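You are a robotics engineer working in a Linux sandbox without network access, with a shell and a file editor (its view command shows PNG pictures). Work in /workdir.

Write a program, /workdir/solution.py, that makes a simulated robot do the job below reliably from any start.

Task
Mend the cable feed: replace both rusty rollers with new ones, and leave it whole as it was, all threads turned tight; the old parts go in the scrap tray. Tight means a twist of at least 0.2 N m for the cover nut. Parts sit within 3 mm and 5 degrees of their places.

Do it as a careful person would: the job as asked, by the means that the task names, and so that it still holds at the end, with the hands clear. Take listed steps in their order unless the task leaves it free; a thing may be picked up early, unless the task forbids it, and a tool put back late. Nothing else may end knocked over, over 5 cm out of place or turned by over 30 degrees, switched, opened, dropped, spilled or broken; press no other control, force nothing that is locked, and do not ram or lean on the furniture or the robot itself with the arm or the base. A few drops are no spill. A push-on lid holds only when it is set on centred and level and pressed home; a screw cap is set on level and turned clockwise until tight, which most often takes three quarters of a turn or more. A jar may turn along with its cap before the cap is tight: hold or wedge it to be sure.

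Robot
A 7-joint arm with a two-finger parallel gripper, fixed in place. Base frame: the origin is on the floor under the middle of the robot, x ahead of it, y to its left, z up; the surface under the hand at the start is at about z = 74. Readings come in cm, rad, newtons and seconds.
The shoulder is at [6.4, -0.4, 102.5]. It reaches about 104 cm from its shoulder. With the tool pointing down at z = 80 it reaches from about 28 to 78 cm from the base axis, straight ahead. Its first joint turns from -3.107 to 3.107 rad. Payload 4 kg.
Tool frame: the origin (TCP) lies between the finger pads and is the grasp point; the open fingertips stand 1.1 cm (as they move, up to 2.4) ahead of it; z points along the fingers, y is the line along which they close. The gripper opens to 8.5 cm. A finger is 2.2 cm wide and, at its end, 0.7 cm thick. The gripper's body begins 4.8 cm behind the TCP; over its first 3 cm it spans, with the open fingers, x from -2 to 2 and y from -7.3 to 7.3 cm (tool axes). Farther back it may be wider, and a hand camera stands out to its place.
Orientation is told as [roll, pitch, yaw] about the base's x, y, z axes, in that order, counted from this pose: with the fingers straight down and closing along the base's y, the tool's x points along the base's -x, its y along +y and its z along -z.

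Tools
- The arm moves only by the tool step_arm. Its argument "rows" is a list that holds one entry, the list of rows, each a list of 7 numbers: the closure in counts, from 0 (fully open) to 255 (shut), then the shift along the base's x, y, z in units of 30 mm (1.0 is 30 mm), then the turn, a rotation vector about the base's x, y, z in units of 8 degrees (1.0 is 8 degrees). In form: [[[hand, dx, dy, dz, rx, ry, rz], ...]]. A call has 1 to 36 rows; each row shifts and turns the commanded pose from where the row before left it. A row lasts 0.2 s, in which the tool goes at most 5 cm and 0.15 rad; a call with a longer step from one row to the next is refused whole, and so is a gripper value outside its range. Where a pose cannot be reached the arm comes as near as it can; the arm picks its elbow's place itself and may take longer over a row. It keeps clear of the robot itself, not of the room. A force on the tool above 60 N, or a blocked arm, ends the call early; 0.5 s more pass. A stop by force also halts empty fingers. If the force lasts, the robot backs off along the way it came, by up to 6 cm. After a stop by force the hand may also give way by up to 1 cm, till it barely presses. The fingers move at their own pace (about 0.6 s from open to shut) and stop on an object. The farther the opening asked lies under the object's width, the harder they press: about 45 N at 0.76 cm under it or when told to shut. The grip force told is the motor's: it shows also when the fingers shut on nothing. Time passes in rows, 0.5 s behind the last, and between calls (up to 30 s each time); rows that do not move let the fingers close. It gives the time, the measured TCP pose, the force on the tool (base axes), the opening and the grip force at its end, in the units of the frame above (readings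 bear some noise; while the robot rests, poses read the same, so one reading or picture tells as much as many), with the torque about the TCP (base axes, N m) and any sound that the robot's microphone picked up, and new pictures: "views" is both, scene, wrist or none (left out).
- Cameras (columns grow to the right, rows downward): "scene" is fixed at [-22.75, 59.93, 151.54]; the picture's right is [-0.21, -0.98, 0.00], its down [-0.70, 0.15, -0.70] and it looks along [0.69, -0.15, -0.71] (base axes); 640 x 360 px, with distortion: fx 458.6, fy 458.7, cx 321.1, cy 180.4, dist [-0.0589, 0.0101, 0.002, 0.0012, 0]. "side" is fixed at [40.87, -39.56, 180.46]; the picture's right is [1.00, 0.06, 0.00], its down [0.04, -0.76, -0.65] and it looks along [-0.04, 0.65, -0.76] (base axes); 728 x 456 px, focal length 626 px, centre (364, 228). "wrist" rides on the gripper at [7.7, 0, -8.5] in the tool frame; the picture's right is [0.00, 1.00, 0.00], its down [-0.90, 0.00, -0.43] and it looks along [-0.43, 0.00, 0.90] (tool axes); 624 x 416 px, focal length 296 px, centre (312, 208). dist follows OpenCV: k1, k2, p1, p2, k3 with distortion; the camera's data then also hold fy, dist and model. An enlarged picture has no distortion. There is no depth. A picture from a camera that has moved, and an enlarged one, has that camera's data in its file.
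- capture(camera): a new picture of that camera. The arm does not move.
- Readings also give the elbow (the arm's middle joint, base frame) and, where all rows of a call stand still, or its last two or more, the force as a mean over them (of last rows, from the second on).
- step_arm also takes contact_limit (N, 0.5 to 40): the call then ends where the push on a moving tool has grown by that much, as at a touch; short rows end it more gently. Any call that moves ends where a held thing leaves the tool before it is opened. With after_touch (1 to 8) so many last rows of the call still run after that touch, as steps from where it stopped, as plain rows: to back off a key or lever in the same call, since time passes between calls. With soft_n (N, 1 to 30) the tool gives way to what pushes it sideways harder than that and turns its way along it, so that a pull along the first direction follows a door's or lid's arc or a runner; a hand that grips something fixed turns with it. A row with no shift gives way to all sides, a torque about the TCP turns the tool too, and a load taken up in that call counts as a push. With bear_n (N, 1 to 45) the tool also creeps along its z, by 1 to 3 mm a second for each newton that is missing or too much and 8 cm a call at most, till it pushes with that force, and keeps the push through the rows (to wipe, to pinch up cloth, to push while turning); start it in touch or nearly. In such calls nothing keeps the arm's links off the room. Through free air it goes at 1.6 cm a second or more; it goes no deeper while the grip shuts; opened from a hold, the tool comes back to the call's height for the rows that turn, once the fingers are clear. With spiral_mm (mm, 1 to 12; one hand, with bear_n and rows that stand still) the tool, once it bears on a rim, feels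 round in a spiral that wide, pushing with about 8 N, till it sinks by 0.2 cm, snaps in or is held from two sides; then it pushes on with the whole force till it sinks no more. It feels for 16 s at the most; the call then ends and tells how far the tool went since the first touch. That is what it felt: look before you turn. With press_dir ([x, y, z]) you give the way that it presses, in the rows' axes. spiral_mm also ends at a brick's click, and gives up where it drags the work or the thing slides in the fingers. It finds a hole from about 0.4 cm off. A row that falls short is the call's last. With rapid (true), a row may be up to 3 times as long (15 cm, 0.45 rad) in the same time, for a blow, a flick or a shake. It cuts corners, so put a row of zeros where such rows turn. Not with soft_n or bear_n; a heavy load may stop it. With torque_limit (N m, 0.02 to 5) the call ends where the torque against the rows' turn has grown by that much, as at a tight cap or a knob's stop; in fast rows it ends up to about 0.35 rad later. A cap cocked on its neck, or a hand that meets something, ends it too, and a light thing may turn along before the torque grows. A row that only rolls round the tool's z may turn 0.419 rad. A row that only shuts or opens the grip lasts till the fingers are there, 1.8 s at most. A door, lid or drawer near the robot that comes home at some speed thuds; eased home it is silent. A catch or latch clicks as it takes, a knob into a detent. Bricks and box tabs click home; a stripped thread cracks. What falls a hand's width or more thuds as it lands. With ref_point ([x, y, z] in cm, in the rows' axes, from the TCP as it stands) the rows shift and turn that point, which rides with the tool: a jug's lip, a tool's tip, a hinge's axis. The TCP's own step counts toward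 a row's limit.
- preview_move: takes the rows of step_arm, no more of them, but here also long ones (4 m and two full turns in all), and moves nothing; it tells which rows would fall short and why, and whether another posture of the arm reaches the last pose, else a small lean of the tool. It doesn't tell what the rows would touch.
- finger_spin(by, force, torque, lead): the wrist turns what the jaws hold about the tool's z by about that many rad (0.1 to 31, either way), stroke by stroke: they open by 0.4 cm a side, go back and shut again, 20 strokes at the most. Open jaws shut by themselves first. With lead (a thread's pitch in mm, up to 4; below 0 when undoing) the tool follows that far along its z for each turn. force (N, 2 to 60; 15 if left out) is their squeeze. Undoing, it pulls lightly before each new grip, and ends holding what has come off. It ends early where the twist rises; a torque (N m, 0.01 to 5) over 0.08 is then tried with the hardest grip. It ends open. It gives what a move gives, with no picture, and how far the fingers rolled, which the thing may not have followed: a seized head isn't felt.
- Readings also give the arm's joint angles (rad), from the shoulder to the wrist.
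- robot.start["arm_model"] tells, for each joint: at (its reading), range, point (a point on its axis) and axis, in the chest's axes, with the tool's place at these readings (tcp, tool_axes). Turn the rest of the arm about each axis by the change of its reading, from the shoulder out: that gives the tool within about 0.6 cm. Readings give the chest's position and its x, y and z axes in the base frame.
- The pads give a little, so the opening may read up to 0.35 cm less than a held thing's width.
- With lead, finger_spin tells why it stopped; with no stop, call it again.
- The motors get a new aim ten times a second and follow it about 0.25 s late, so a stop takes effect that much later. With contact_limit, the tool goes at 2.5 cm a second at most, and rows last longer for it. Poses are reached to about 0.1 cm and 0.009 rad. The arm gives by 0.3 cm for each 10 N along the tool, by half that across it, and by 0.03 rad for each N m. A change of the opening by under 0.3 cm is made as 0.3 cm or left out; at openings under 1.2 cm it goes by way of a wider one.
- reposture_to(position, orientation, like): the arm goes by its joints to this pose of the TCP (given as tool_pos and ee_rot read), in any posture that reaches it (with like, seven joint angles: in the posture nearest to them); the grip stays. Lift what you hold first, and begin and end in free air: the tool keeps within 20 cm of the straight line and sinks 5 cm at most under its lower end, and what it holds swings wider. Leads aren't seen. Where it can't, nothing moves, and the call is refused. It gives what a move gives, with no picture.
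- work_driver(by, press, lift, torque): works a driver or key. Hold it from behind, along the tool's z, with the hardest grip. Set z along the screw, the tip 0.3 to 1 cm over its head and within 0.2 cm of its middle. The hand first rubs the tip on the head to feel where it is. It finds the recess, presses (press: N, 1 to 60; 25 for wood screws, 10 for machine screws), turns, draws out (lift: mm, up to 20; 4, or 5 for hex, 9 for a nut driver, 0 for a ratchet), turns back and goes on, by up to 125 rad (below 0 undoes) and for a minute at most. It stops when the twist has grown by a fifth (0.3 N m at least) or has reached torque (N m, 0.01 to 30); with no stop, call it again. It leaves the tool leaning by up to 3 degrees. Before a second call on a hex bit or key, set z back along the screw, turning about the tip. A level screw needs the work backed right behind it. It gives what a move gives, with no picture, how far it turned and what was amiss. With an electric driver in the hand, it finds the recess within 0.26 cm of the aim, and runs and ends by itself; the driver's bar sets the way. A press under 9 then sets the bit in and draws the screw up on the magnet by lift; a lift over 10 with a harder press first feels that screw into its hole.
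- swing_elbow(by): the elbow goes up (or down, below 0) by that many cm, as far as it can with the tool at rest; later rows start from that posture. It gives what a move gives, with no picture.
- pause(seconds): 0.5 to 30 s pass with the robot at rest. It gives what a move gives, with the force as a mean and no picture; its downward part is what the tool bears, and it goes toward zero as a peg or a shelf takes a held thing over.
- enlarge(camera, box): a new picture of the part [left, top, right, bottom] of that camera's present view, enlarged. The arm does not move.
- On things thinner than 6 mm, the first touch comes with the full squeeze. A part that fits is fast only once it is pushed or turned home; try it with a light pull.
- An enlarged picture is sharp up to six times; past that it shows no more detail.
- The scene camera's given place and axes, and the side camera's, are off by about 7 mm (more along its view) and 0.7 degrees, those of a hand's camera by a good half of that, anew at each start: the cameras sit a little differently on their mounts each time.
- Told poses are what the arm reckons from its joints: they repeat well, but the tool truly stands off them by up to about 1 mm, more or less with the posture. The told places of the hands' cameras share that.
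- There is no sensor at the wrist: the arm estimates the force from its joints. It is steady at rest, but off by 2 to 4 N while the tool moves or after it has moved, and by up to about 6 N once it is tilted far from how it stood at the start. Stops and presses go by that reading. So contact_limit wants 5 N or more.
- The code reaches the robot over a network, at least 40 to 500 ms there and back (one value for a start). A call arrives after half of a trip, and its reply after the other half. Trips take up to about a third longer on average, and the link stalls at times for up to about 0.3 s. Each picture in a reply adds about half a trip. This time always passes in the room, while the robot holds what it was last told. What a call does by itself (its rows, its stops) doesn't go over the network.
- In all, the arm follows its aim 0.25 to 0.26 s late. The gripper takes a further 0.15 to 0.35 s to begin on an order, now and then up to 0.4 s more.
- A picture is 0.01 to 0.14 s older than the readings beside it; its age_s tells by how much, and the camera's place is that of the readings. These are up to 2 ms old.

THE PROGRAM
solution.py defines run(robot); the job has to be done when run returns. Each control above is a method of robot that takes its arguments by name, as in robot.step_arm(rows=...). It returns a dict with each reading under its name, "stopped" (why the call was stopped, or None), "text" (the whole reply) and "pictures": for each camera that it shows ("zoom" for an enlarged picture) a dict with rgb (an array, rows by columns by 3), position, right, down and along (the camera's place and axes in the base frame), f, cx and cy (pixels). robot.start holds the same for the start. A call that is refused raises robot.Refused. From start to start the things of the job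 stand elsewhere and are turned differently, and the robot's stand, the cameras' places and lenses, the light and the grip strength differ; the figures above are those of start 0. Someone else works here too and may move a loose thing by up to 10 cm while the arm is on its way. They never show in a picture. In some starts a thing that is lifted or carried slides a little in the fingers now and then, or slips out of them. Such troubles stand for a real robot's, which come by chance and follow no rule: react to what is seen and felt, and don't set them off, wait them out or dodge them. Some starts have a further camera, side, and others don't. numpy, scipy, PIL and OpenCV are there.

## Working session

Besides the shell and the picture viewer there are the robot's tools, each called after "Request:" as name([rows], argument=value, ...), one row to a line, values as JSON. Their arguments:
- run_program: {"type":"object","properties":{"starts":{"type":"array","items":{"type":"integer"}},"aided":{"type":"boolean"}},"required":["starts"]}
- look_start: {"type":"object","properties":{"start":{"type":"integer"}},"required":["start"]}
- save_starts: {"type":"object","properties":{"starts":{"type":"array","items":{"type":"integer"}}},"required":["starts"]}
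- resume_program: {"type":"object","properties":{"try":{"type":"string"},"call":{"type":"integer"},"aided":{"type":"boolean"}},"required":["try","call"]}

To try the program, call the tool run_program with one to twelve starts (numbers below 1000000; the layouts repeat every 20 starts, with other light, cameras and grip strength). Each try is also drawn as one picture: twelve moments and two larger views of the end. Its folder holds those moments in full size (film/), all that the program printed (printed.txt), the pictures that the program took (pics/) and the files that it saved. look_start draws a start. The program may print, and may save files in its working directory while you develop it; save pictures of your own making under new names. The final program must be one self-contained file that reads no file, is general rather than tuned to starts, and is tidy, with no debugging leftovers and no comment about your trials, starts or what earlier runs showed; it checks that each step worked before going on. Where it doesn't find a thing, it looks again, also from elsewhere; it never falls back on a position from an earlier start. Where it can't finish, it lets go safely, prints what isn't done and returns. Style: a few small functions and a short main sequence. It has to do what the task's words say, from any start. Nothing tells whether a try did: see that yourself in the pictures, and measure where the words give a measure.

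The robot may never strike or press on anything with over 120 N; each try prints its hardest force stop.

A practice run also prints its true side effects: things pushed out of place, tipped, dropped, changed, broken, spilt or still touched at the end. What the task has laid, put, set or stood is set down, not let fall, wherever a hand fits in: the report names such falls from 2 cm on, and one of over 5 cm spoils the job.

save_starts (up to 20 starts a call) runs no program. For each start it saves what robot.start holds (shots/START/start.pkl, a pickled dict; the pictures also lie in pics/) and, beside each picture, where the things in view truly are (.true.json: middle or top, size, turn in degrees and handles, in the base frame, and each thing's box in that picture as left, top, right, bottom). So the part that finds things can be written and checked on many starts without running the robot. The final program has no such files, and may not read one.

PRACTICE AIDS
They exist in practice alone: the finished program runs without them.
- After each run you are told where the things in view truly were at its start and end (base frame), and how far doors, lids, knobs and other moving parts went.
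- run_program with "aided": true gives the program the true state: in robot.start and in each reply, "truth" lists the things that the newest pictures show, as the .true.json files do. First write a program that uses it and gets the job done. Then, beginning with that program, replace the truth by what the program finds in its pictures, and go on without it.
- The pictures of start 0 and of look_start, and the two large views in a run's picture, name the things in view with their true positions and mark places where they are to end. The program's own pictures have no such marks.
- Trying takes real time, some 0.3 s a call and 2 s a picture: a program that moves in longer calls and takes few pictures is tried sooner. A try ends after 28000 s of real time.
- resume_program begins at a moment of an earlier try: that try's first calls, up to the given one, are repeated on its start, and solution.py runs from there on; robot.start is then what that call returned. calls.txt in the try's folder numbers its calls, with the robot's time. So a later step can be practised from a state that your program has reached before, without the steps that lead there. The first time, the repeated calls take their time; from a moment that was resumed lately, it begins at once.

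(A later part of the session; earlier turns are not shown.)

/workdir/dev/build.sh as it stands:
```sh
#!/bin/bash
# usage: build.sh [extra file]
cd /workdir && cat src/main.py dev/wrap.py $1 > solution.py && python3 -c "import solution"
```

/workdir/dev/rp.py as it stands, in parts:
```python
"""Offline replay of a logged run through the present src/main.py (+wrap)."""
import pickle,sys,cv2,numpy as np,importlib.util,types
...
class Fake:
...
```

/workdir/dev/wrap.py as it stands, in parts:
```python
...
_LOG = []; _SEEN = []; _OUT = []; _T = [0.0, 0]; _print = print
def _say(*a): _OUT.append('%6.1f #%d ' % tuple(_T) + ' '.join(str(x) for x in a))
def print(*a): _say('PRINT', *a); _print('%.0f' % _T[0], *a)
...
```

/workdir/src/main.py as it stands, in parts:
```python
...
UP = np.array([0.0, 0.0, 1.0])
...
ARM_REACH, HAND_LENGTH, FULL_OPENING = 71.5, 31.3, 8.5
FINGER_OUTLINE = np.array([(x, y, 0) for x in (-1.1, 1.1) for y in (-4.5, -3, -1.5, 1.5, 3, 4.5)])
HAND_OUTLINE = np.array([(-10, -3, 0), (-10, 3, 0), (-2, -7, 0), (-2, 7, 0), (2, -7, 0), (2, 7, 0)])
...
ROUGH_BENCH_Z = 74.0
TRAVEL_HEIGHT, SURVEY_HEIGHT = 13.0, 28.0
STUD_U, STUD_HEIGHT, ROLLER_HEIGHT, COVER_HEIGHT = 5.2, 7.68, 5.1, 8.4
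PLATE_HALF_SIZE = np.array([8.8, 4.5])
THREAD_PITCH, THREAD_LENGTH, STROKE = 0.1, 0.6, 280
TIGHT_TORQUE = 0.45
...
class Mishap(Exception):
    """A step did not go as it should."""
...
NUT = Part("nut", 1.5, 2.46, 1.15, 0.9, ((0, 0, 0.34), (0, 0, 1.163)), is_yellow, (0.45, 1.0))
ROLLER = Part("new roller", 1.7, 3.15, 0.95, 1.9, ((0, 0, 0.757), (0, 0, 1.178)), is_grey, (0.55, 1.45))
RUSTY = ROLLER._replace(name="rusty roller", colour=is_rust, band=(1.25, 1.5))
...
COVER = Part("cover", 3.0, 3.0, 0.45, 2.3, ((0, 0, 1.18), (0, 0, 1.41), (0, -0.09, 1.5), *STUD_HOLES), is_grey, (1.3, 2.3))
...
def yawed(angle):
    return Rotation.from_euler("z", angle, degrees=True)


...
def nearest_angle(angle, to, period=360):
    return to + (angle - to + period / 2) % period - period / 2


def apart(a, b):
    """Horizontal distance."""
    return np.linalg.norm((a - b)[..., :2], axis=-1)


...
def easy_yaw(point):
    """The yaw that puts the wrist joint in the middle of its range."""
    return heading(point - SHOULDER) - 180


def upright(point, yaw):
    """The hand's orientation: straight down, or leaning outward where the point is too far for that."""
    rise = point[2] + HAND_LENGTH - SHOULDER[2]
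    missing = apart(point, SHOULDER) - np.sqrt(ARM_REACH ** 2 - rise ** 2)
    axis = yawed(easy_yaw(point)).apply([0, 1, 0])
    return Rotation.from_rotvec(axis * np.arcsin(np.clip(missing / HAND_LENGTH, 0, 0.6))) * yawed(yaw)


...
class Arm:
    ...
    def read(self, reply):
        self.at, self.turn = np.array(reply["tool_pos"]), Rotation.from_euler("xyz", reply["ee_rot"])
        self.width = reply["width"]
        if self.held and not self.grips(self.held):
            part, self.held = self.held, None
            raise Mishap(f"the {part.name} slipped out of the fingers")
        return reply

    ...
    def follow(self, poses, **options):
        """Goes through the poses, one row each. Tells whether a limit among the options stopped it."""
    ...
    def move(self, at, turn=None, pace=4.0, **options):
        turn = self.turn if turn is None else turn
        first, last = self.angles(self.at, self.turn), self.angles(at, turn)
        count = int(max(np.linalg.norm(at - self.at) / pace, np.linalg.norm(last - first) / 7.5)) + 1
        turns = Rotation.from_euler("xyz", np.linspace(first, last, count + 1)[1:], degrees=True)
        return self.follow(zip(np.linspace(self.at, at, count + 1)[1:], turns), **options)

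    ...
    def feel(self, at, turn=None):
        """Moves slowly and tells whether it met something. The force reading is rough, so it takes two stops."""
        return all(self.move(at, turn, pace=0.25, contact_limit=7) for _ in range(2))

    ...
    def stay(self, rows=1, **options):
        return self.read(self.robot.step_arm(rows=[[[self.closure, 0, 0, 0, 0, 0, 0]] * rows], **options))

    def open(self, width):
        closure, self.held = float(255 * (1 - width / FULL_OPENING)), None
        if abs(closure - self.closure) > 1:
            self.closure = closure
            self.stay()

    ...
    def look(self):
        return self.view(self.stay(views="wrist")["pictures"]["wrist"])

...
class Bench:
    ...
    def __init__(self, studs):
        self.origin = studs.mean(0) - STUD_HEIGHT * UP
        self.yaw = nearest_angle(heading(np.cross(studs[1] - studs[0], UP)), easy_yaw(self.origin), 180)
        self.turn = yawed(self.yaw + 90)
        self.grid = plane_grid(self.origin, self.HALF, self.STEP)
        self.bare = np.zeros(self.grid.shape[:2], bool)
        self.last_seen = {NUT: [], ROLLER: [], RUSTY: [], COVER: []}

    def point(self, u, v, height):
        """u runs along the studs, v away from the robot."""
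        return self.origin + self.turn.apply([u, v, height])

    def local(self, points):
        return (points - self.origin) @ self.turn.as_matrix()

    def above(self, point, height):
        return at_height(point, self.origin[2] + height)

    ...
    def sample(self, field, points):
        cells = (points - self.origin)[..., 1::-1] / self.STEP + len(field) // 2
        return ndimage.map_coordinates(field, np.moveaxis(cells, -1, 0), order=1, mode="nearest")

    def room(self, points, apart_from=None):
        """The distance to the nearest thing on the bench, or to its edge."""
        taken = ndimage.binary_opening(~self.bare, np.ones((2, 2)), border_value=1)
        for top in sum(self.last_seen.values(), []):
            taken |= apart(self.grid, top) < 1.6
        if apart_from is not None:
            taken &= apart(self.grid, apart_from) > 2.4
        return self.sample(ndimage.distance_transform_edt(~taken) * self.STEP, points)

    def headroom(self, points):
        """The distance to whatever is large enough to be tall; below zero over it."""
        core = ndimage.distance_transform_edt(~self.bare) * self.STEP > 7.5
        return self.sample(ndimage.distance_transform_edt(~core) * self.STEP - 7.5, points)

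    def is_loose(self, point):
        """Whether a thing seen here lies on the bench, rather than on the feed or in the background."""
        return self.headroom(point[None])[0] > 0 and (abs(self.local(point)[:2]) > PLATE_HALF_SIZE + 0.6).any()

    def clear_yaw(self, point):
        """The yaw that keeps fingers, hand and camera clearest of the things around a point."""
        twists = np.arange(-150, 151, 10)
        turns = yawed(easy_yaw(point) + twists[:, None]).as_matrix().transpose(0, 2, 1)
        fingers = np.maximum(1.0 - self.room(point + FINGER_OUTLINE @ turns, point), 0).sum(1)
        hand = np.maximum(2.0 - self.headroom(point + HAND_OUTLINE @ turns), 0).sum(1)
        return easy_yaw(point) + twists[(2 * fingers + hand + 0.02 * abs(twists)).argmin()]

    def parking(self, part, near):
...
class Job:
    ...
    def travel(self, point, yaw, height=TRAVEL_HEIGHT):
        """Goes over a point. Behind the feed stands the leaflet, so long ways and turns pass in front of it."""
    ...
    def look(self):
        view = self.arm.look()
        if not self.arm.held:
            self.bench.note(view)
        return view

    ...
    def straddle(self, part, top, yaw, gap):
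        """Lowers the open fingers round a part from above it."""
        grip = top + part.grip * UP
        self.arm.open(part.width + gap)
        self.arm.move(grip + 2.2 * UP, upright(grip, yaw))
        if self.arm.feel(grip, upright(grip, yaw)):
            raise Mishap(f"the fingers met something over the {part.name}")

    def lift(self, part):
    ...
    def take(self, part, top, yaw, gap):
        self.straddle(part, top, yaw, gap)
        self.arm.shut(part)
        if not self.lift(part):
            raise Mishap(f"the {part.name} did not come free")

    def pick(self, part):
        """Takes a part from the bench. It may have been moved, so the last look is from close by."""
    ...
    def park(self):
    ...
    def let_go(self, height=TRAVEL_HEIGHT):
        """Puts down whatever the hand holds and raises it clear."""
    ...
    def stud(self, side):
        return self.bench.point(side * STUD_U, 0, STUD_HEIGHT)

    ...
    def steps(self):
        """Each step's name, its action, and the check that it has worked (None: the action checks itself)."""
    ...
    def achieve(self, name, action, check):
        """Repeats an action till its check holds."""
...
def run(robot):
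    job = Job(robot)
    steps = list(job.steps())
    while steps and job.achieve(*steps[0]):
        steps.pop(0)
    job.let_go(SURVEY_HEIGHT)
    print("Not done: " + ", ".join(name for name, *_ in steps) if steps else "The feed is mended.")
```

View /workdir/tmp/m.png

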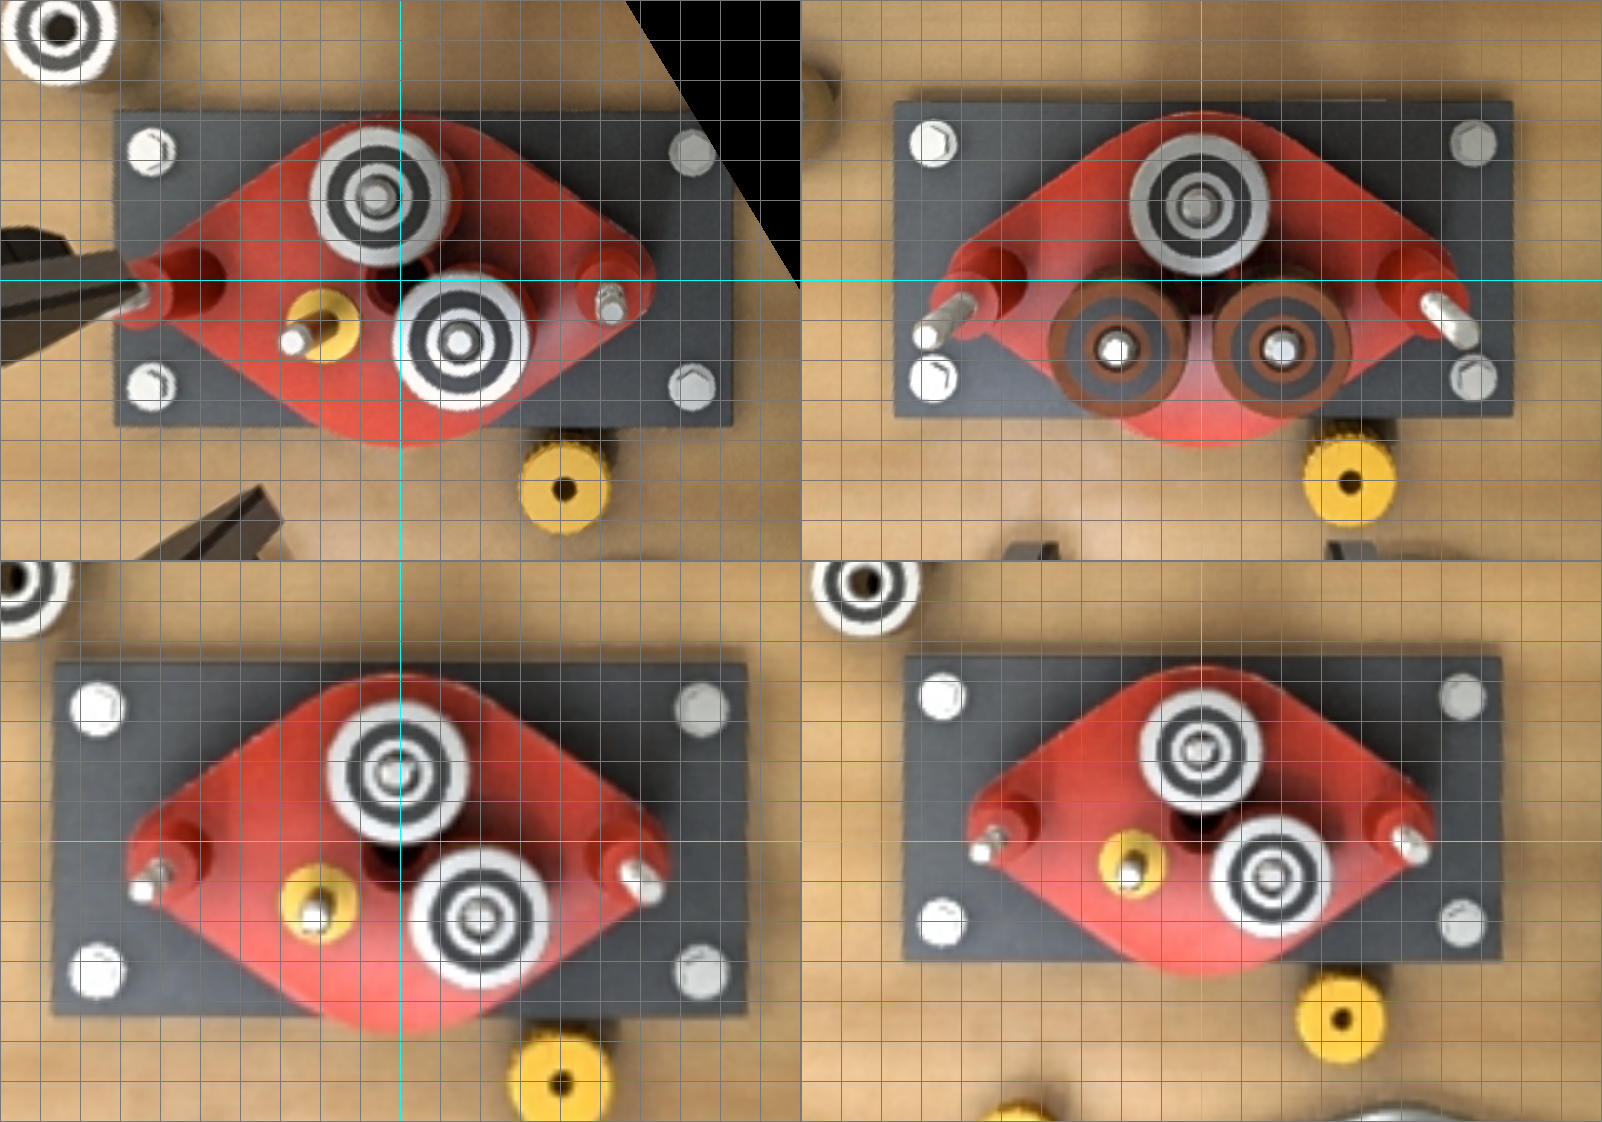

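```bash
cd /workdir && python3 - <<'E'
s=open('src/main.py').read()
def rep(a,b,n=1):
    global s
    assert s.count(a)==n,(a,s.count(a)); s=s.replace(a,b)
rep('''        return self.sample(ndimage.distance_transform_edt(~taken) * self.STEP, points)
''','''        distance = ndimage.distance_transform_edt(~taken) - ndimage.distance_transform_edt(taken)
        return self.sample(distance * self.STEP, points)

    def feed_room(self, points, level=0.0):
        """The distance to the nearest piece of the feed that is higher than level; below zero inside it."""
        u, v, _ = np.moveaxis(abs(self.local(points)), -1, 0)
        pieces = ((PLATE_HEIGHT, np.maximum(u - PLATE_HALF_SIZE[0], v - PLATE_HALF_SIZE[1])),
                  (BODY_HEIGHT, np.maximum(0.56 * u + 0.83 * v, v) - 4.15), (ROLLER_HEIGHT, np.hypot(u, v) - 3.5),
                  (STUD_HEIGHT, np.hypot(u - STUD_U, v) - 1.2), (np.inf, np.hypot(u, v) - 1.5))
        return np.min([distance for height, distance in pieces if height > level], axis=0)
''')
rep('''"""The distance to the nearest thing on the bench, or to its edge."""''','''"""The distance to the nearest thing on the bench, or to its edge; below zero over them."""''')
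rep("and (abs(self.local(point)[:2]) > PLATE_HALF_SIZE + 0.6).any()","and self.feed_room(point) > 0.6")
rep('''        twists = np.arange(-150, 151, 10)
        turns = yawed(easy_yaw(point) + twists[:, None]).as_matrix().transpose(0, 2, 1)
        fingers = np.maximum(1.0 - self.room(point + FINGER_OUTLINE @ turns, point), 0).sum(1)
        hand = np.maximum(2.0 - self.headroom(point + HAND_OUTLINE @ turns), 0).sum(1)
        return easy_yaw(point) + twists[(2 * fingers + hand + 0.02 * abs(twists)).argmin()]
''','''        twists = np.arange(-150, 151, 5)
        yaws = easy_yaw(top) + twists
        turns = yawed(yaws[:, None]).as_matrix().transpose(0, 2, 1)
        room = self.feed_room(top + FINGER_OUTLINE @ turns, self.local(top)[2] - 1.4)
        if self.feed_room(top) > 0:
            room = np.minimum(room, self.room(top + FINGER_OUTLINE @ turns, top))
        fingers = (np.clip(1.0 - room, 0, 3) ** 2).sum(1)
        hand = np.maximum(2.0 - self.headroom(top + HAND_OUTLINE @ turns), 0).sum(1)
        failed = sum(abs(nearest_angle(yaws - yaw, 0, 180)) < 18 for place, yaw in self.snags if apart(place, top) < 1)
        return yaws[(fingers + hand + 0.02 * abs(twists) + 100 * failed).argmin()]
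''')
rep('''    def clear_yaw(self, point):
        """The yaw that keeps fingers, hand and camera clearest of the things around a point."""''','''    def clear_yaw(self, top):
        """The yaw that keeps fingers, hand and camera clearest of the things around a part."""''')
rep('''        self.last_seen = {NUT: [], ROLLER: [], RUSTY: [], COVER: []}
''','''        self.last_seen = {NUT: [], ROLLER: [], RUSTY: [], COVER: []}
        self.snags = []
''')
rep('''TRAVEL_HEIGHT, SURVEY_HEIGHT = 13.0, 28.0
STUD_U, STUD_HEIGHT, ROLLER_HEIGHT, COVER_HEIGHT = 5.2, 7.68, 5.1, 8.4
PLATE_HALF_SIZE = np.array([8.8, 4.5])
''','''TRAVEL_HEIGHT, SURVEY_HEIGHT = 13.0, 28.0
PLATE_HEIGHT, BODY_HEIGHT, ROLLER_HEIGHT, STUD_HEIGHT, COVER_HEIGHT = 0.7, 3.3, 5.1, 7.68, 8.4
PLATE_HALF_SIZE, STUD_U = np.array([8.8, 4.5]), 5.2
''')
rep('''        """Lowers the open fingers round a part from above it."""
        grip = top + part.grip * UP
        self.arm.open(part.width + gap)
        self.arm.move(grip + 2.2 * UP, upright(grip, yaw))
        if self.arm.feel(grip, upright(grip, yaw)):
            raise Mishap(f"the fingers met something over the {part.name}")
''','''        """Lowers the open fingers round a part from above it, at least far enough for a shallow grip."""
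        grip = top + part.grip * UP
        self.arm.open(part.width + gap)
        blocked = any(self.arm.feel(grip + over * UP, upright(grip, yaw)) for over in (2.2, 0))
        if blocked and self.arm.at[2] > grip[2] + 0.6:
            self.bench.snags.append((top, yaw))
            raise Mishap(f"the fingers met something over the {part.name}")
''')
open('src/main.py','w').write(s)
E
cat > dev/drops.py <<'E'

# ======== drop experiment
def _truth(): return [t for t in _LOG[-1][2].get('truth', []) if 'centre' in t]
_NAMES = {'nut': 'cover nut', 'new roller': 'feed roller', 'rusty roller': 'rusty roller', 'cover': 'feed cover'}
def _drop(job, seat, rng, toward=None):
    arm, b, part = job.arm, job.bench, job.arm.held
    a = np.radians(rng.uniform(170, 370)); d = b.turn.apply([np.cos(a), np.sin(a), 0])
    at = b.above(seat + d * rng.uniform(0.5, 9), rng.choice([13, 13, 13, 12]))
    job.travel(at, b.yaw + (0 if part is COVER else rng.uniform(-60, 60)), at[2] - b.origin[2])
    others = [np.array(t['centre']) for t in _truth() if t['name'] == _NAMES[part.name] and np.linalg.norm(np.array(t['centre']) - arm.at) > 4]
    v = d * rng.choice([-1, 1]) * rng.uniform(0, 3)
    arm.held = None; arm.closure = float(255 * (1 - (part.width + 0.8) / FULL_OPENING))
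    arm.follow([(arm.at + v * k, arm.turn) for k in (1, 2)]); arm.stay(8)
    return others
def _fetch(job, part, others):
    arm, b = job.arm, job.bench
    place = arm.at; arm.open(8.5); seen = []
    for twist in (0, 100, -100):
        job.travel(place, easy_yaw(place) + twist, 16); job.look(); _say('STRAYVIEW', part.name)
        seen += [t for t in _truth() if t['name'] == _NAMES[part.name] and all(np.linalg.norm(o - t['centre']) > 0.4 for o in others)]
    for attempt in range(4):
        if not seen: _say('OUTCOME', part.name, 'LOST'); return False
        t = min(seen[::-1], key=lambda t: round(apart(np.array(t['centre']), place))); c = np.array(t['centre'])
        _say('OUTCOME', attempt, part.name, 'from', b.local(place).round(1), 'to', b.local(c).round(1), 'tilt', t['tilt'], 'yaw', t['yaw'])
        if 55 < t['tilt'] < 125 or (part is COVER and t['tilt'] > 55) or b.local(c)[2] < -2: return False
        top = c + UP * part.height / 2 * abs(np.cos(np.radians(t['tilt'])))
        yaw = nearest_angle(t['yaw'] - 90, easy_yaw(top), 180) if part is COVER else b.clear_yaw(top)
        try:
            job.travel(top, yaw); job.take(part, top, yaw, 1.6); _say('OUTCOME taken'); return True
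        except Mishap as m:
            _say('OUTCOME', m); job.let_go(); job.look()
            seen = [t for t in _truth() if t['name'] == _NAMES[part.name] and all(np.linalg.norm(o - t['centre']) > 0.4 for o in others)]
    return False
def _series(job, part, seats, rng, n):
    try:
        job.pick(part)
        for k in range(n):
            others = _drop(job, seats[rng.integers(len(seats))], rng)
            if not _fetch(job, part, others): return False
            job.park()
            if k < n - 1: job.pick(part)
        return True
    except Mishap as m: _say('OUTCOME series', m); job.let_go()
def _run(robot):
    job = Job(robot); steps = list(job.steps()); rng = np.random.default_rng(int(abs(robot.start['tool_pos'][0]) * 100))
    for s in steps[:4]: job.achieve(*s)
    _series(job, NUT, [job.stud(-1), job.stud(1)], rng, 5)
    for s in steps[4:7]: job.achieve(*s)
    _series(job, ROLLER, job.pins, rng, 4)
    _series(job, ROLLER, job.pins, rng, 2)
    job.achieve(*steps[7])
    _series(job, RUSTY, job.pins + [job.tray_place[0]], rng, 3)
    _series(job, COVER, [job.bench.origin], rng, 4)
E
bash dev/build.sh dev/drops.py && cd tmp/w && python3 - <<'E'
import sys
sys.path[:0]=['/workdir','/workdir/dev']
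import rp, solution
f=rp.Fake('013_start1',upto=26)
try: solution.run(f)
except rp.End: pass
print(open('log.txt').read()[-600:])
E
```

```text
94, 42.26, 86.87] [-0.3  0.  89.6] F [-0.6, -0.4, 0.9] Mz 0.17 w 8.52 0.1
  60.5 #24    . step_a 1  [41.95, 42.26, 86.89] [-0.2 -0.1 89.7] F [-0.7, -0.5, 1.3] Mz 0.16 w 8.52 0.2
  61.4 #25    . step_a 1 {'views': 'wrist'} [41.95, 42.26, 86.89] [-0.2 -0.1 89.7] F [-0.6, -0.6, 1.2] Mz 0.17 w 8.52 0.1
  61.4 #25 spot nut [41.93 42.26 81.59] 0.80 -> ([41.93 42.32 81.59])
  61.4 #25 standing_pose nut [41.93 42.32 81.59] 0 -> ([41.94 42.31 81.59],0.00)
  61.4 #25 nut_top -1 -> [41.93 42.26 81.67]
  63.1 #26    . step_a 1  [41.97, 42.23, 86.92] [ 0.2 -0.1 89.7] F [-0.8, -0.3, 1.3] Mz 0.07 w 3.36 0.1
```

Request:
run_program(starts=[1,3,7,11,12,15], aided=true)

```text
start 1: the program ran to its end; ended at 973 s after 479 calls; force stops 0; side effects: cf roller0 on the floor; cf nut0 on the floor; picture: runs/016_start1/film.png
truly, at the start (base frame, cm): feed roller middle [57.4, 33.2, 74.8], turned -162.0 degrees; feed roller middle [24.8, 48.4, 74.8], turned 0.0 degrees; feed cover middle [45.6, 38.5, 80.9], turned -45.0 degrees; cover nut middle [41.9, 42.2, 80.9], turned -45.0 degrees; cover nut middle [49.3, 34.9, 80.9], turned -45.0 degrees; rusty roller middle [43.5, 39.1, 78.2], turned -45.0 degrees; rusty roller middle [46.2, 36.5, 78.2], turned -45.0 degrees; scrap top [60.1, 17.8, 74.4], turned -32.0 degrees; scrap tray middle [60.1, 17.8, 75.4], turned -32.0 degrees
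truly, at the end (base frame, cm): feed roller middle [44.9, 24.2, 74.8], turned 108.0 degrees; feed roller middle [36.6, 26.7, 74.8], turned -1.0 degrees; feed cover middle [56.2, 37.2, 75.5], turned -76.0 degrees; cover nut middle [16.1, 45.2, 1.0], turned -86.0 degrees; cover nut middle [29.6, 49.9, 75.0], turned 158.0 degrees; rusty roller middle [58.0, 19.1, 75.2], turned -63.0 degrees; rusty roller middle [62.3, 16.5, 75.2], turned -179.0 degrees; scrap top [60.1, 17.8, 74.4], turned -32.0 degrees; leaflet middle [59.6, 52.2, 87.3], turned -46.0 degrees; scrap tray middle [60.1, 17.8, 75.4], turned -32.0 degrees

start 3: the program ran to its end; ended at 1288 s after 723 calls; force stops 0; side effects: cf roller0 on the floor; cf worn0 was dropped, not set down; picture: runs/016_start3/film.png
truly, at the start (base frame, cm): feed roller middle [25.8, 56.0, 74.8], turned -173.0 degrees; feed roller middle [26.6, 27.8, 74.8], turned 102.0 degrees; feed cover middle [38.5, 31.5, 80.9], turned -45.0 degrees; cover nut middle [34.9, 35.1, 80.9], turned -45.0 degrees; cover nut middle [42.2, 27.8, 80.9], turned -45.0 degrees; rusty roller middle [36.5, 32.0, 78.2], turned -45.0 degrees; rusty roller middle [39.1, 29.4, 78.2], turned -45.0 degrees; scrap top [49.6, 9.5, 74.4], turned -29.0 degrees; scrap tray middle [49.6, 9.5, 75.4], turned -29.0 degrees
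truly, at the end (base frame, cm): feed roller middle [13.1, 18.6, 5.4], turned 54.0 degrees; feed roller middle [26.8, 29.0, 74.8], turned 169.0 degrees; feed cover middle [38.7, 17.3, 76.0], turned -72.0 degrees; cover nut middle [28.2, 41.8, 74.7], turned -68.0 degrees; cover nut middle [47.4, 26.1, 75.2], turned -28.0 degrees; rusty roller middle [28.9, 19.2, 75.6], turned -55.0 degrees; rusty roller middle [51.9, 8.4, 75.2], turned -179.0 degrees; scrap top [49.7, 9.6, 74.4], turned -30.0 degrees; scrap tray middle [49.7, 9.6, 75.4], turned -30.0 degrees; leaflet middle [52.6, 45.5, 87.3], turned -45.0 degrees

start 7: the program ran to its end; ended at 1322 s after 696 calls; force stops 0; side effects: cf roller1 on the floor; cf roller2 on the floor; cf worn1 on the floor; cf worn1 was dropped, not set down; picture: runs/016_start7/film.png
truly, at the start (base frame, cm): feed roller middle [45.4, 24.0, 74.8], turned 118.0 degrees; feed roller middle [34.8, 27.7, 74.8], turned 109.0 degrees; feed cover middle [42.1, 35.0, 80.9], turned -45.0 degrees; cover nut middle [38.4, 38.7, 80.9], turned -45.0 degrees; cover nut middle [45.7, 31.3, 80.9], turned -45.0 degrees; rusty roller middle [40.0, 35.6, 78.2], turned -45.0 degrees; rusty roller middle [42.6, 32.9, 78.2], turned -45.0 degrees; scrap top [59.2, 15.6, 74.4], turned -31.0 degrees
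truly, at the end (base frame, cm): feed roller middle [32.6, 22.0, 75.6], turned -133.0 degrees; feed roller middle [-123.8, 170.5, 1.6], turned 97.0 degrees; feed roller middle [44.1, 35.7, 0.8], turned -44.0 degrees; feed cover middle [36.9, 28.1, 77.4], turned -128.0 degrees; cover nut middle [31.5, 44.9, 75.0], turned -56.0 degrees; cover nut middle [26.5, 50.3, 74.7], turned 0.0 degrees; rusty roller middle [40.0, 35.6, 78.2], turned -47.0 degrees; rusty roller middle [50.6, 54.8, 1.6], turned -97.0 degrees; scrap top [58.9, 15.9, 74.4], turned -31.0 degrees; scrap tray middle [58.9, 15.9, 75.4], turned -31.0 degrees; leaflet middle [56.1, 49.1, 87.3], turned -45.0 degrees
986 scrap a rusty roller: the fingers met something over the rusty roller
1004 scrap a rusty roller: the fingers met something over the rusty roller
1022 scrap a rusty roller: the fingers met something over the rusty roller
1042 scrap a rusty roller: the fingers met something over the rusty roller
1060 scrap a rusty roller: the fingers met something over the rusty roller

start 11: the program ran to its end; ended at 670 s after 322 calls; force stops 0; side effects: none; picture: runs/016_start11/film.png
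truly, at the start (base frame, cm): feed roller middle [40.0, 40.1, 78.2], turned -45.0 degrees; feed roller middle [33.7, 26.6, 74.8], turned 162.0 degrees; feed roller middle [26.5, 52.4, 74.8], turned -134.0 degrees; feed cover middle [38.5, 38.5, 80.9], turned -45.0 degrees; cover nut middle [34.9, 42.2, 80.9], turned -45.0 degrees; cover nut middle [42.2, 34.9, 80.9], turned -45.0 degrees; rusty roller middle [36.5, 39.1, 78.2], turned -45.0 degrees; rusty roller middle [39.1, 36.5, 78.2], turned -45.0 degrees; scrap top [59.8, 18.6, 74.4], turned -35.0 degrees; scrap tray middle [59.8, 18.6, 75.4], turned -35.0 degrees
truly, at the end (base frame, cm): feed roller middle [40.0, 40.1, 78.2], turned -45.0 degrees; feed roller middle [31.3, 25.8, 74.8], turned 165.0 degrees; feed roller middle [28.3, 32.2, 75.6], turned 133.0 degrees; feed cover middle [36.5, 28.5, 76.0], turned -28.0 degrees; cover nut middle [-1.3, 16.9, 5.6], turned 164.0 degrees; cover nut middle [37.2, 32.1, 74.9], turned 71.0 degrees; rusty roller middle [57.9, 19.9, 75.2], turned -63.0 degrees; rusty roller middle [62.1, 17.0, 75.2], turned 176.0 degrees; scrap top [59.8, 18.6, 74.4], turned -35.0 degrees; leaflet middle [50.7, 53.5, 87.3], turned -44.0 degrees; scrap tray middle [59.8, 18.6, 75.4], turned -35.0 degrees

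start 12: the program ran to its end; ended at 1195 s after 669 calls; force stops 0; side effects: cf roller2 on the floor; cf nut1 on the floor; cf worn0 was dropped, not set down; picture: runs/016_start12/film.png
truly, at the start (base frame, cm): feed roller middle [37.5, 46.1, 74.8], turned -106.0 degrees; feed roller middle [35.6, 56.0, 74.8], turned 68.0 degrees; feed cover middle [49.1, 42.1, 80.9], turned -45.0 degrees; cover nut middle [45.5, 45.8, 80.9], turned -45.0 degrees; cover nut middle [52.8, 38.4, 80.9], turned -45.0 degrees; rusty roller middle [47.1, 42.6, 78.2], turned -45.0 degrees; rusty roller middle [49.7, 40.0, 78.2], turned -45.0 degrees; scrap top [60.6, 26.0, 74.4], turned 36.0 degrees
truly, at the end (base frame, cm): feed roller middle [43.7, 38.9, 75.6], turned -80.0 degrees; feed roller middle [39.4, 37.7, 75.6], turned 124.0 degrees; feed roller middle [-185.0, 98.2, 1.6], turned 142.0 degrees; feed cover middle [43.4, 53.9, 76.0], turned -2.0 degrees; cover nut middle [37.3, 39.8, 74.7], turned -109.0 degrees; cover nut middle [-7.7, 54.3, 1.0], turned -99.0 degrees; rusty roller middle [48.9, 33.1, 75.6], turned -16.0 degrees; rusty roller middle [62.9, 27.4, 75.2], turned -112.0 degrees; scrap top [60.8, 25.9, 74.4], turned 37.0 degrees; leaflet middle [64.5, 54.6, 87.3], turned -45.0 degrees; scrap tray middle [60.8, 25.9, 75.4], turned 37.0 degrees

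start 15: the program ran to its end; ended at 892 s after 471 calls; force stops 0; side effects: none; picture: runs/016_start15/film.png
truly, at the start (base frame, cm): feed roller middle [40.1, 33.0, 78.2], turned -45.0 degrees; feed roller middle [23.1, 34.2, 74.8], turned -94.0 degrees; feed roller middle [16.7, 49.1, 74.8], turned 108.0 degrees; feed cover middle [38.5, 31.5, 80.9], turned -45.0 degrees; cover nut middle [34.9, 35.1, 80.9], turned -45.0 degrees; cover nut middle [42.2, 27.8, 80.9], turned -45.0 degrees; rusty roller middle [36.5, 32.0, 78.2], turned -45.0 degrees; rusty roller middle [39.1, 29.4, 78.2], turned -45.0 degrees; scrap top [49.8, 16.0, 74.4], turned -65.0 degrees; leaflet middle [51.8, 46.4, 87.3], turned -44.0 degrees; scrap tray middle [49.8, 16.0, 75.4], turned -65.0 degrees
truly, at the end (base frame, cm): feed roller middle [40.1, 33.0, 78.2], turned -45.0 degrees; feed roller middle [23.1, 34.2, 74.8], turned -93.0 degrees; feed roller middle [32.7, 28.6, 75.6], turned -92.0 degrees; feed cover middle [29.1, 23.0, 76.0], turned 153.0 degrees; cover nut middle [28.1, 41.8, 74.7], turned -86.0 degrees; cover nut middle [24.6, 29.0, 74.7], turned 34.0 degrees; rusty roller middle [48.9, 18.3, 75.2], turned -96.0 degrees; rusty roller middle [51.0, 13.7, 75.2], turned 145.0 degrees; scrap top [49.8, 16.0, 74.4], turned -65.0 degrees; leaflet middle [51.8, 46.4, 87.3], turned -44.0 degrees; scrap tray middle [49.8, 16.0, 75.4], turned -65.0 degrees
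```

```bash
cd /workdir/runs; for r in 016_*; do echo == $r; grep -E "OUTCOME|CRASH" $r/log.txt | cut -c8-130 | sed 's/OUTCOME //' | awk '{ if ($2=="taken") printf " -> taken"; else printf "\n%s", $0 }'; echo; done
```

```text
== 016_start1

#153 0 nut from [10.3  0.6 12.9] to [14.6  2.4  0.8] tilt 180 yaw -120.0 -> taken
#191 0 nut from [-9.7 -1.7 12.9] to [-16.1  -0.1   0.8] tilt 0 yaw -86.0 -> taken
#230 0 nut from [-4.4  1.1 13.1] to [-25.6 -16.2 -72.9] tilt 48 yaw -86.0
#293 0 new roller from [ 1.5 -2.4 13. ] to [-0.   2.1  4.3] tilt 0 yaw -45.0
#298 the fingers met something over the new roller
#302 1 new roller from [ 1.5 -2.4 13. ] to [-0.   2.1  4.3] tilt 0 yaw -45.0 -> taken
#342 0 new roller from [ 1.8 -1.1 13. ] to [  66.  -194.8  -72.3] tilt 90 yaw -119.0
#366 0 new roller from [-2.1 -0.3 12. ] to [-4.8 -6.6  0.9] tilt 180 yaw 64.0 -> taken
#406 0 new roller from [-2.  -0.4 12. ] to [-0.9 -6.3  0.9] tilt 0 yaw 121.0 -> taken
#456 series the fingers met something over the rusty roller
#479 0 cover from [ 7.5  0.1 13. ] to [8.5 6.5 1.6] tilt 180 yaw -76.0
== 016_start11

#140 series the nut slipped out of the fingers
#206 0 new roller from [-1.8 -3.1 13. ] to [ -4.7 -10.6   0.9] tilt 180 yaw 124.0
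#211 the fingers met something over the new roller
#214 1 new roller from [-1.8 -3.1 13. ] to [ -7.8 -10.5   0.9] tilt 180 yaw 127.0 -> taken
#252 0 new roller from [-1.8 -2.2 13. ] to [ -2.8 -11.7   1.7] tilt 90 yaw 133.0
#262 series the new roller slipped out of the fingers
#297 series the fingers met something over the rusty roller
#322 0 cover from [ 7.8 -1.4 12. ] to [ 5.6 -8.5  2.1] tilt 122 yaw -28.0
== 016_start12

#150 0 nut from [-6.4 -4.1 11.9] to [-15.1 -11.    1. ] tilt 48 yaw 151.0 -> taken
#190 0 nut from [ 4.   0.1 12. ] to [3.4 0.2 6.9] tilt 0 yaw 71.0 -> taken
#229 0 nut from [-9.3 -5.7 12.9] to [ 4.1 -9.   0.7] tilt 180 yaw 65.0 -> taken
#267 0 nut from [ 5.7 -3.7 13. ] to [ 5.6 -7.9  0.7] tilt 0 yaw -157.0 -> taken
#306 0 nut from [-2.6  0.4 12. ] to [-0.   0.1  8.6] tilt 12 yaw -136.0
#311 the fingers did not close on the nut
#315 1 nut from [-2.6  0.4 12. ] to [0.1 0.1 8.6] tilt 11 yaw -136.0
#320 the fingers did not close on the nut
#324 2 nut from [-2.6  0.4 12. ] to [-0.   0.2  8.6] tilt 11 yaw -136.0
#329 the fingers did not close on the nut
#333 3 nut from [-2.6  0.4 12. ] to [-0.   0.2  8.6] tilt 9 yaw -137.0
#338 the fingers did not close on the nut
#407 0 new roller from [ 0.5 -0.1 12. ] to [0.1 2.2 4.2] tilt 0 yaw -42.0
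#413 the new roller slipped out of the fingers
#417 1 new roller from [ 0.5 -0.1 12. ] to [0.1 2.1 4.2] tilt 0 yaw -35.0
#423 the new roller slipped out of the fingers
#427 2 new roller from [ 0.5 -0.1 12. ] to [0.1 2.1 4.2] tilt 0 yaw -35.0 -> taken
#465 0 new roller from [-6.9 -1.3 13.1] to [-10.3  -1.    1.2] tilt 164 yaw 124.0 -> taken
#505 0 new roller from [ 4.5 -7.5 13. ] to [ 4.7 -7.9  0.8] tilt 180 yaw 160.0 -> taken
#544 0 new roller from [ 0.6 -4.5 13. ] to [-0.7 -6.3  1.6] tilt 90 yaw -113.0
#565 0 new roller from [ 1.9 -3.4 13. ] to [ 7.3 -8.9  1.3] tilt 17 yaw -99.0 -> taken
#604 0 new roller from [ 1.2 -9.  13. ] to [-1.5 -6.1  1.6] tilt 90 yaw -80.0
#648 0 rusty roller from [ 4.7 -2.7 13. ] to [ 6.3 -6.5  1.6] tilt 90 yaw -16.0
#669 0 cover from [-11.2   0.1  13. ] to [-12.3   4.3   2. ] tilt 122 yaw -2.0
== 016_start15

#156 0 nut from [-5.1 -0.7 13. ] to [-7.4 -7.4  1.4] tilt 90 yaw 52.0
#220 0 new roller from [ 2.6 -1.6 12.9] to [ 8.8 -7.7  1.3] tilt 17 yaw -116.0 -> taken
#259 0 new roller from [ 1.7 -3.7 13. ] to [ 1.8 -3.7  4.1] tilt 0 yaw -89.0 -> taken
#299 0 new roller from [-3.5 -1.  12. ] to [ 1.1 -6.4  0.9] tilt 180 yaw 77.0 -> taken
#338 0 new roller from [-1.8 -7.  13. ] to [-1.7 -7.   0.9] tilt 180 yaw 59.0 -> taken
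#377 0 new roller from [-2.4 -1.1 12.9] to [-1.9 -1.1  6. ] tilt 180 yaw 9.0 -> taken
#416 0 new roller from [-7.  -7.4 13. ] to [-2.1 -6.2  1.7] tilt 90 yaw -92.0
#448 series the fingers met something over the rusty roller
#471 0 cover from [-4.1 -3.2 13. ] to [ -0.7 -12.7   2.1] tilt 122 yaw 153.0
== 016_start3

#153 0 nut from [-13.1  -4.4  13. ] to [-17.3  -1.3   0.7] tilt 180 yaw 157.0 -> taken
#192 0 nut from [ 5.2 -9.7 12. ] to [  5.9 -10.9   0.7] tilt 180 yaw 161.0 -> taken
#230 0 nut from [  6.  -10.1  12.9] to [ 6.2 -8.8  0.7] tilt 180 yaw 179.0 -> taken
#268 0 nut from [ 5.8 -4.1 13. ] to [  5.8 -16.4   0.7] tilt 180 yaw 139.0 -> taken
#306 0 nut from [ 3.3  1.  13. ] to [10.4  2.7  1. ] tilt 48 yaw -43.0
#311 the fingers did not close on the nut
#315 1 nut from [ 3.3  1.  13. ] to [10.1  2.5  1.2] tilt 90 yaw -28.0
#383 0 new roller from [-3.6 -3.9 13. ] to [-8.  -8.1  0.8] tilt 180 yaw -124.0 -> taken
#422 0 new roller from [-2.8 -1.3 13. ] to [0.1 2.2 4.2] tilt 0 yaw -45.0 -> taken
#461 0 new roller from [ 8.   0.2 13. ] to [16.   0.7  0.8] tilt 0 yaw 116.0 -> taken
#500 0 new roller from [-2.6 -2.2 12.9] to [-149.8 -198.   -72.4] tilt 90 yaw 9.0
#522 0 new roller from [ 8.4 -6.2 12. ] to [ 8.7 -6.7  1.2] tilt 163 yaw 131.0 -> taken
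#561 0 new roller from [ 3.7 -7.4 12.9] to [ 3.1 -6.6  1.3] tilt 163 yaw 170.0 -> taken
#623 0 rusty roller from [ 1.  -4.6 13. ] to [  2.1 -15.4   1.6] tilt 90 yaw -57.0
#644 0 cover from [ 0.5 -3.9 13. ] to [ -0.1 -11.6   1.5] tilt 0 yaw -20.0 -> taken
#684 0 cover from [-6.1 -9.5 12. ] to [-5.8 -9.2  3.2] tilt 0 yaw -45.0 -> taken
#723 0 cover from [13.1 -5.1 13. ] to [10.2 -9.9  2. ] tilt 122 yaw -72.0
== 016_start7

#153 0 nut from [-4.2 -1.4 13. ] to [-4.3 -1.4  7. ] tilt 0 yaw -107.0 -> taken
#192 0 nut from [ 7.6  0.1 12.9] to [14.  -5.3  0.8] tilt 180 yaw -36.0 -> taken
#230 0 nut from [-5.3 -7.  12.9] to [-5.5 -7.4  0.8] tilt 180 yaw -29.0 -> taken
#269 0 nut from [ 1.3 -0.5 12. ] to [-0.1 -0.3  9.2] tilt 164 yaw 7.0 -> taken
#306 0 nut from [-15.1   0.3  12.9] to [-14.5   0.3   1.1] tilt 48 yaw -62.0
#312 the fingers did not close on the nut
#316 1 nut from [-15.1   0.3  12.9] to [-15.1   3.1   0.8] tilt 180 yaw 22.0 -> taken
#398 0 new roller from [-4.4 -1.2 13. ] to [-0.   2.1  4.3] tilt 0 yaw -45.0 -> taken
#437 0 new roller from [-3.5 -1.1 13. ] to [ -0.4 -10.7   0.9] tilt 0 yaw 109.0 -> taken
#477 0 new roller from [-2.  -4.8 13. ] to [  0.9   1.9 -73.1] tilt 180 yaw -44.0
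#503 0 new roller from [ 1.6 -1.3 13. ] to [  2.3 -13.7   1.7] tilt 90 yaw 46.0
#581 0 rusty roller from [ -2.6 -11.1  13. ] to [ -6.2 -14.7   0.9] tilt 180 yaw 25.0 -> taken
#619 0 rusty roller from [-2.  -5.5 13. ] to [ -8.6 -10.6   0.9] tilt 180 yaw 81.0 -> taken
#657 0 rusty roller from [-2.1 -3.7 12.9] to [ -7.9  20.1 -72.3] tilt 90 yaw -97.0
#693 series the fingers met something over the cover
```

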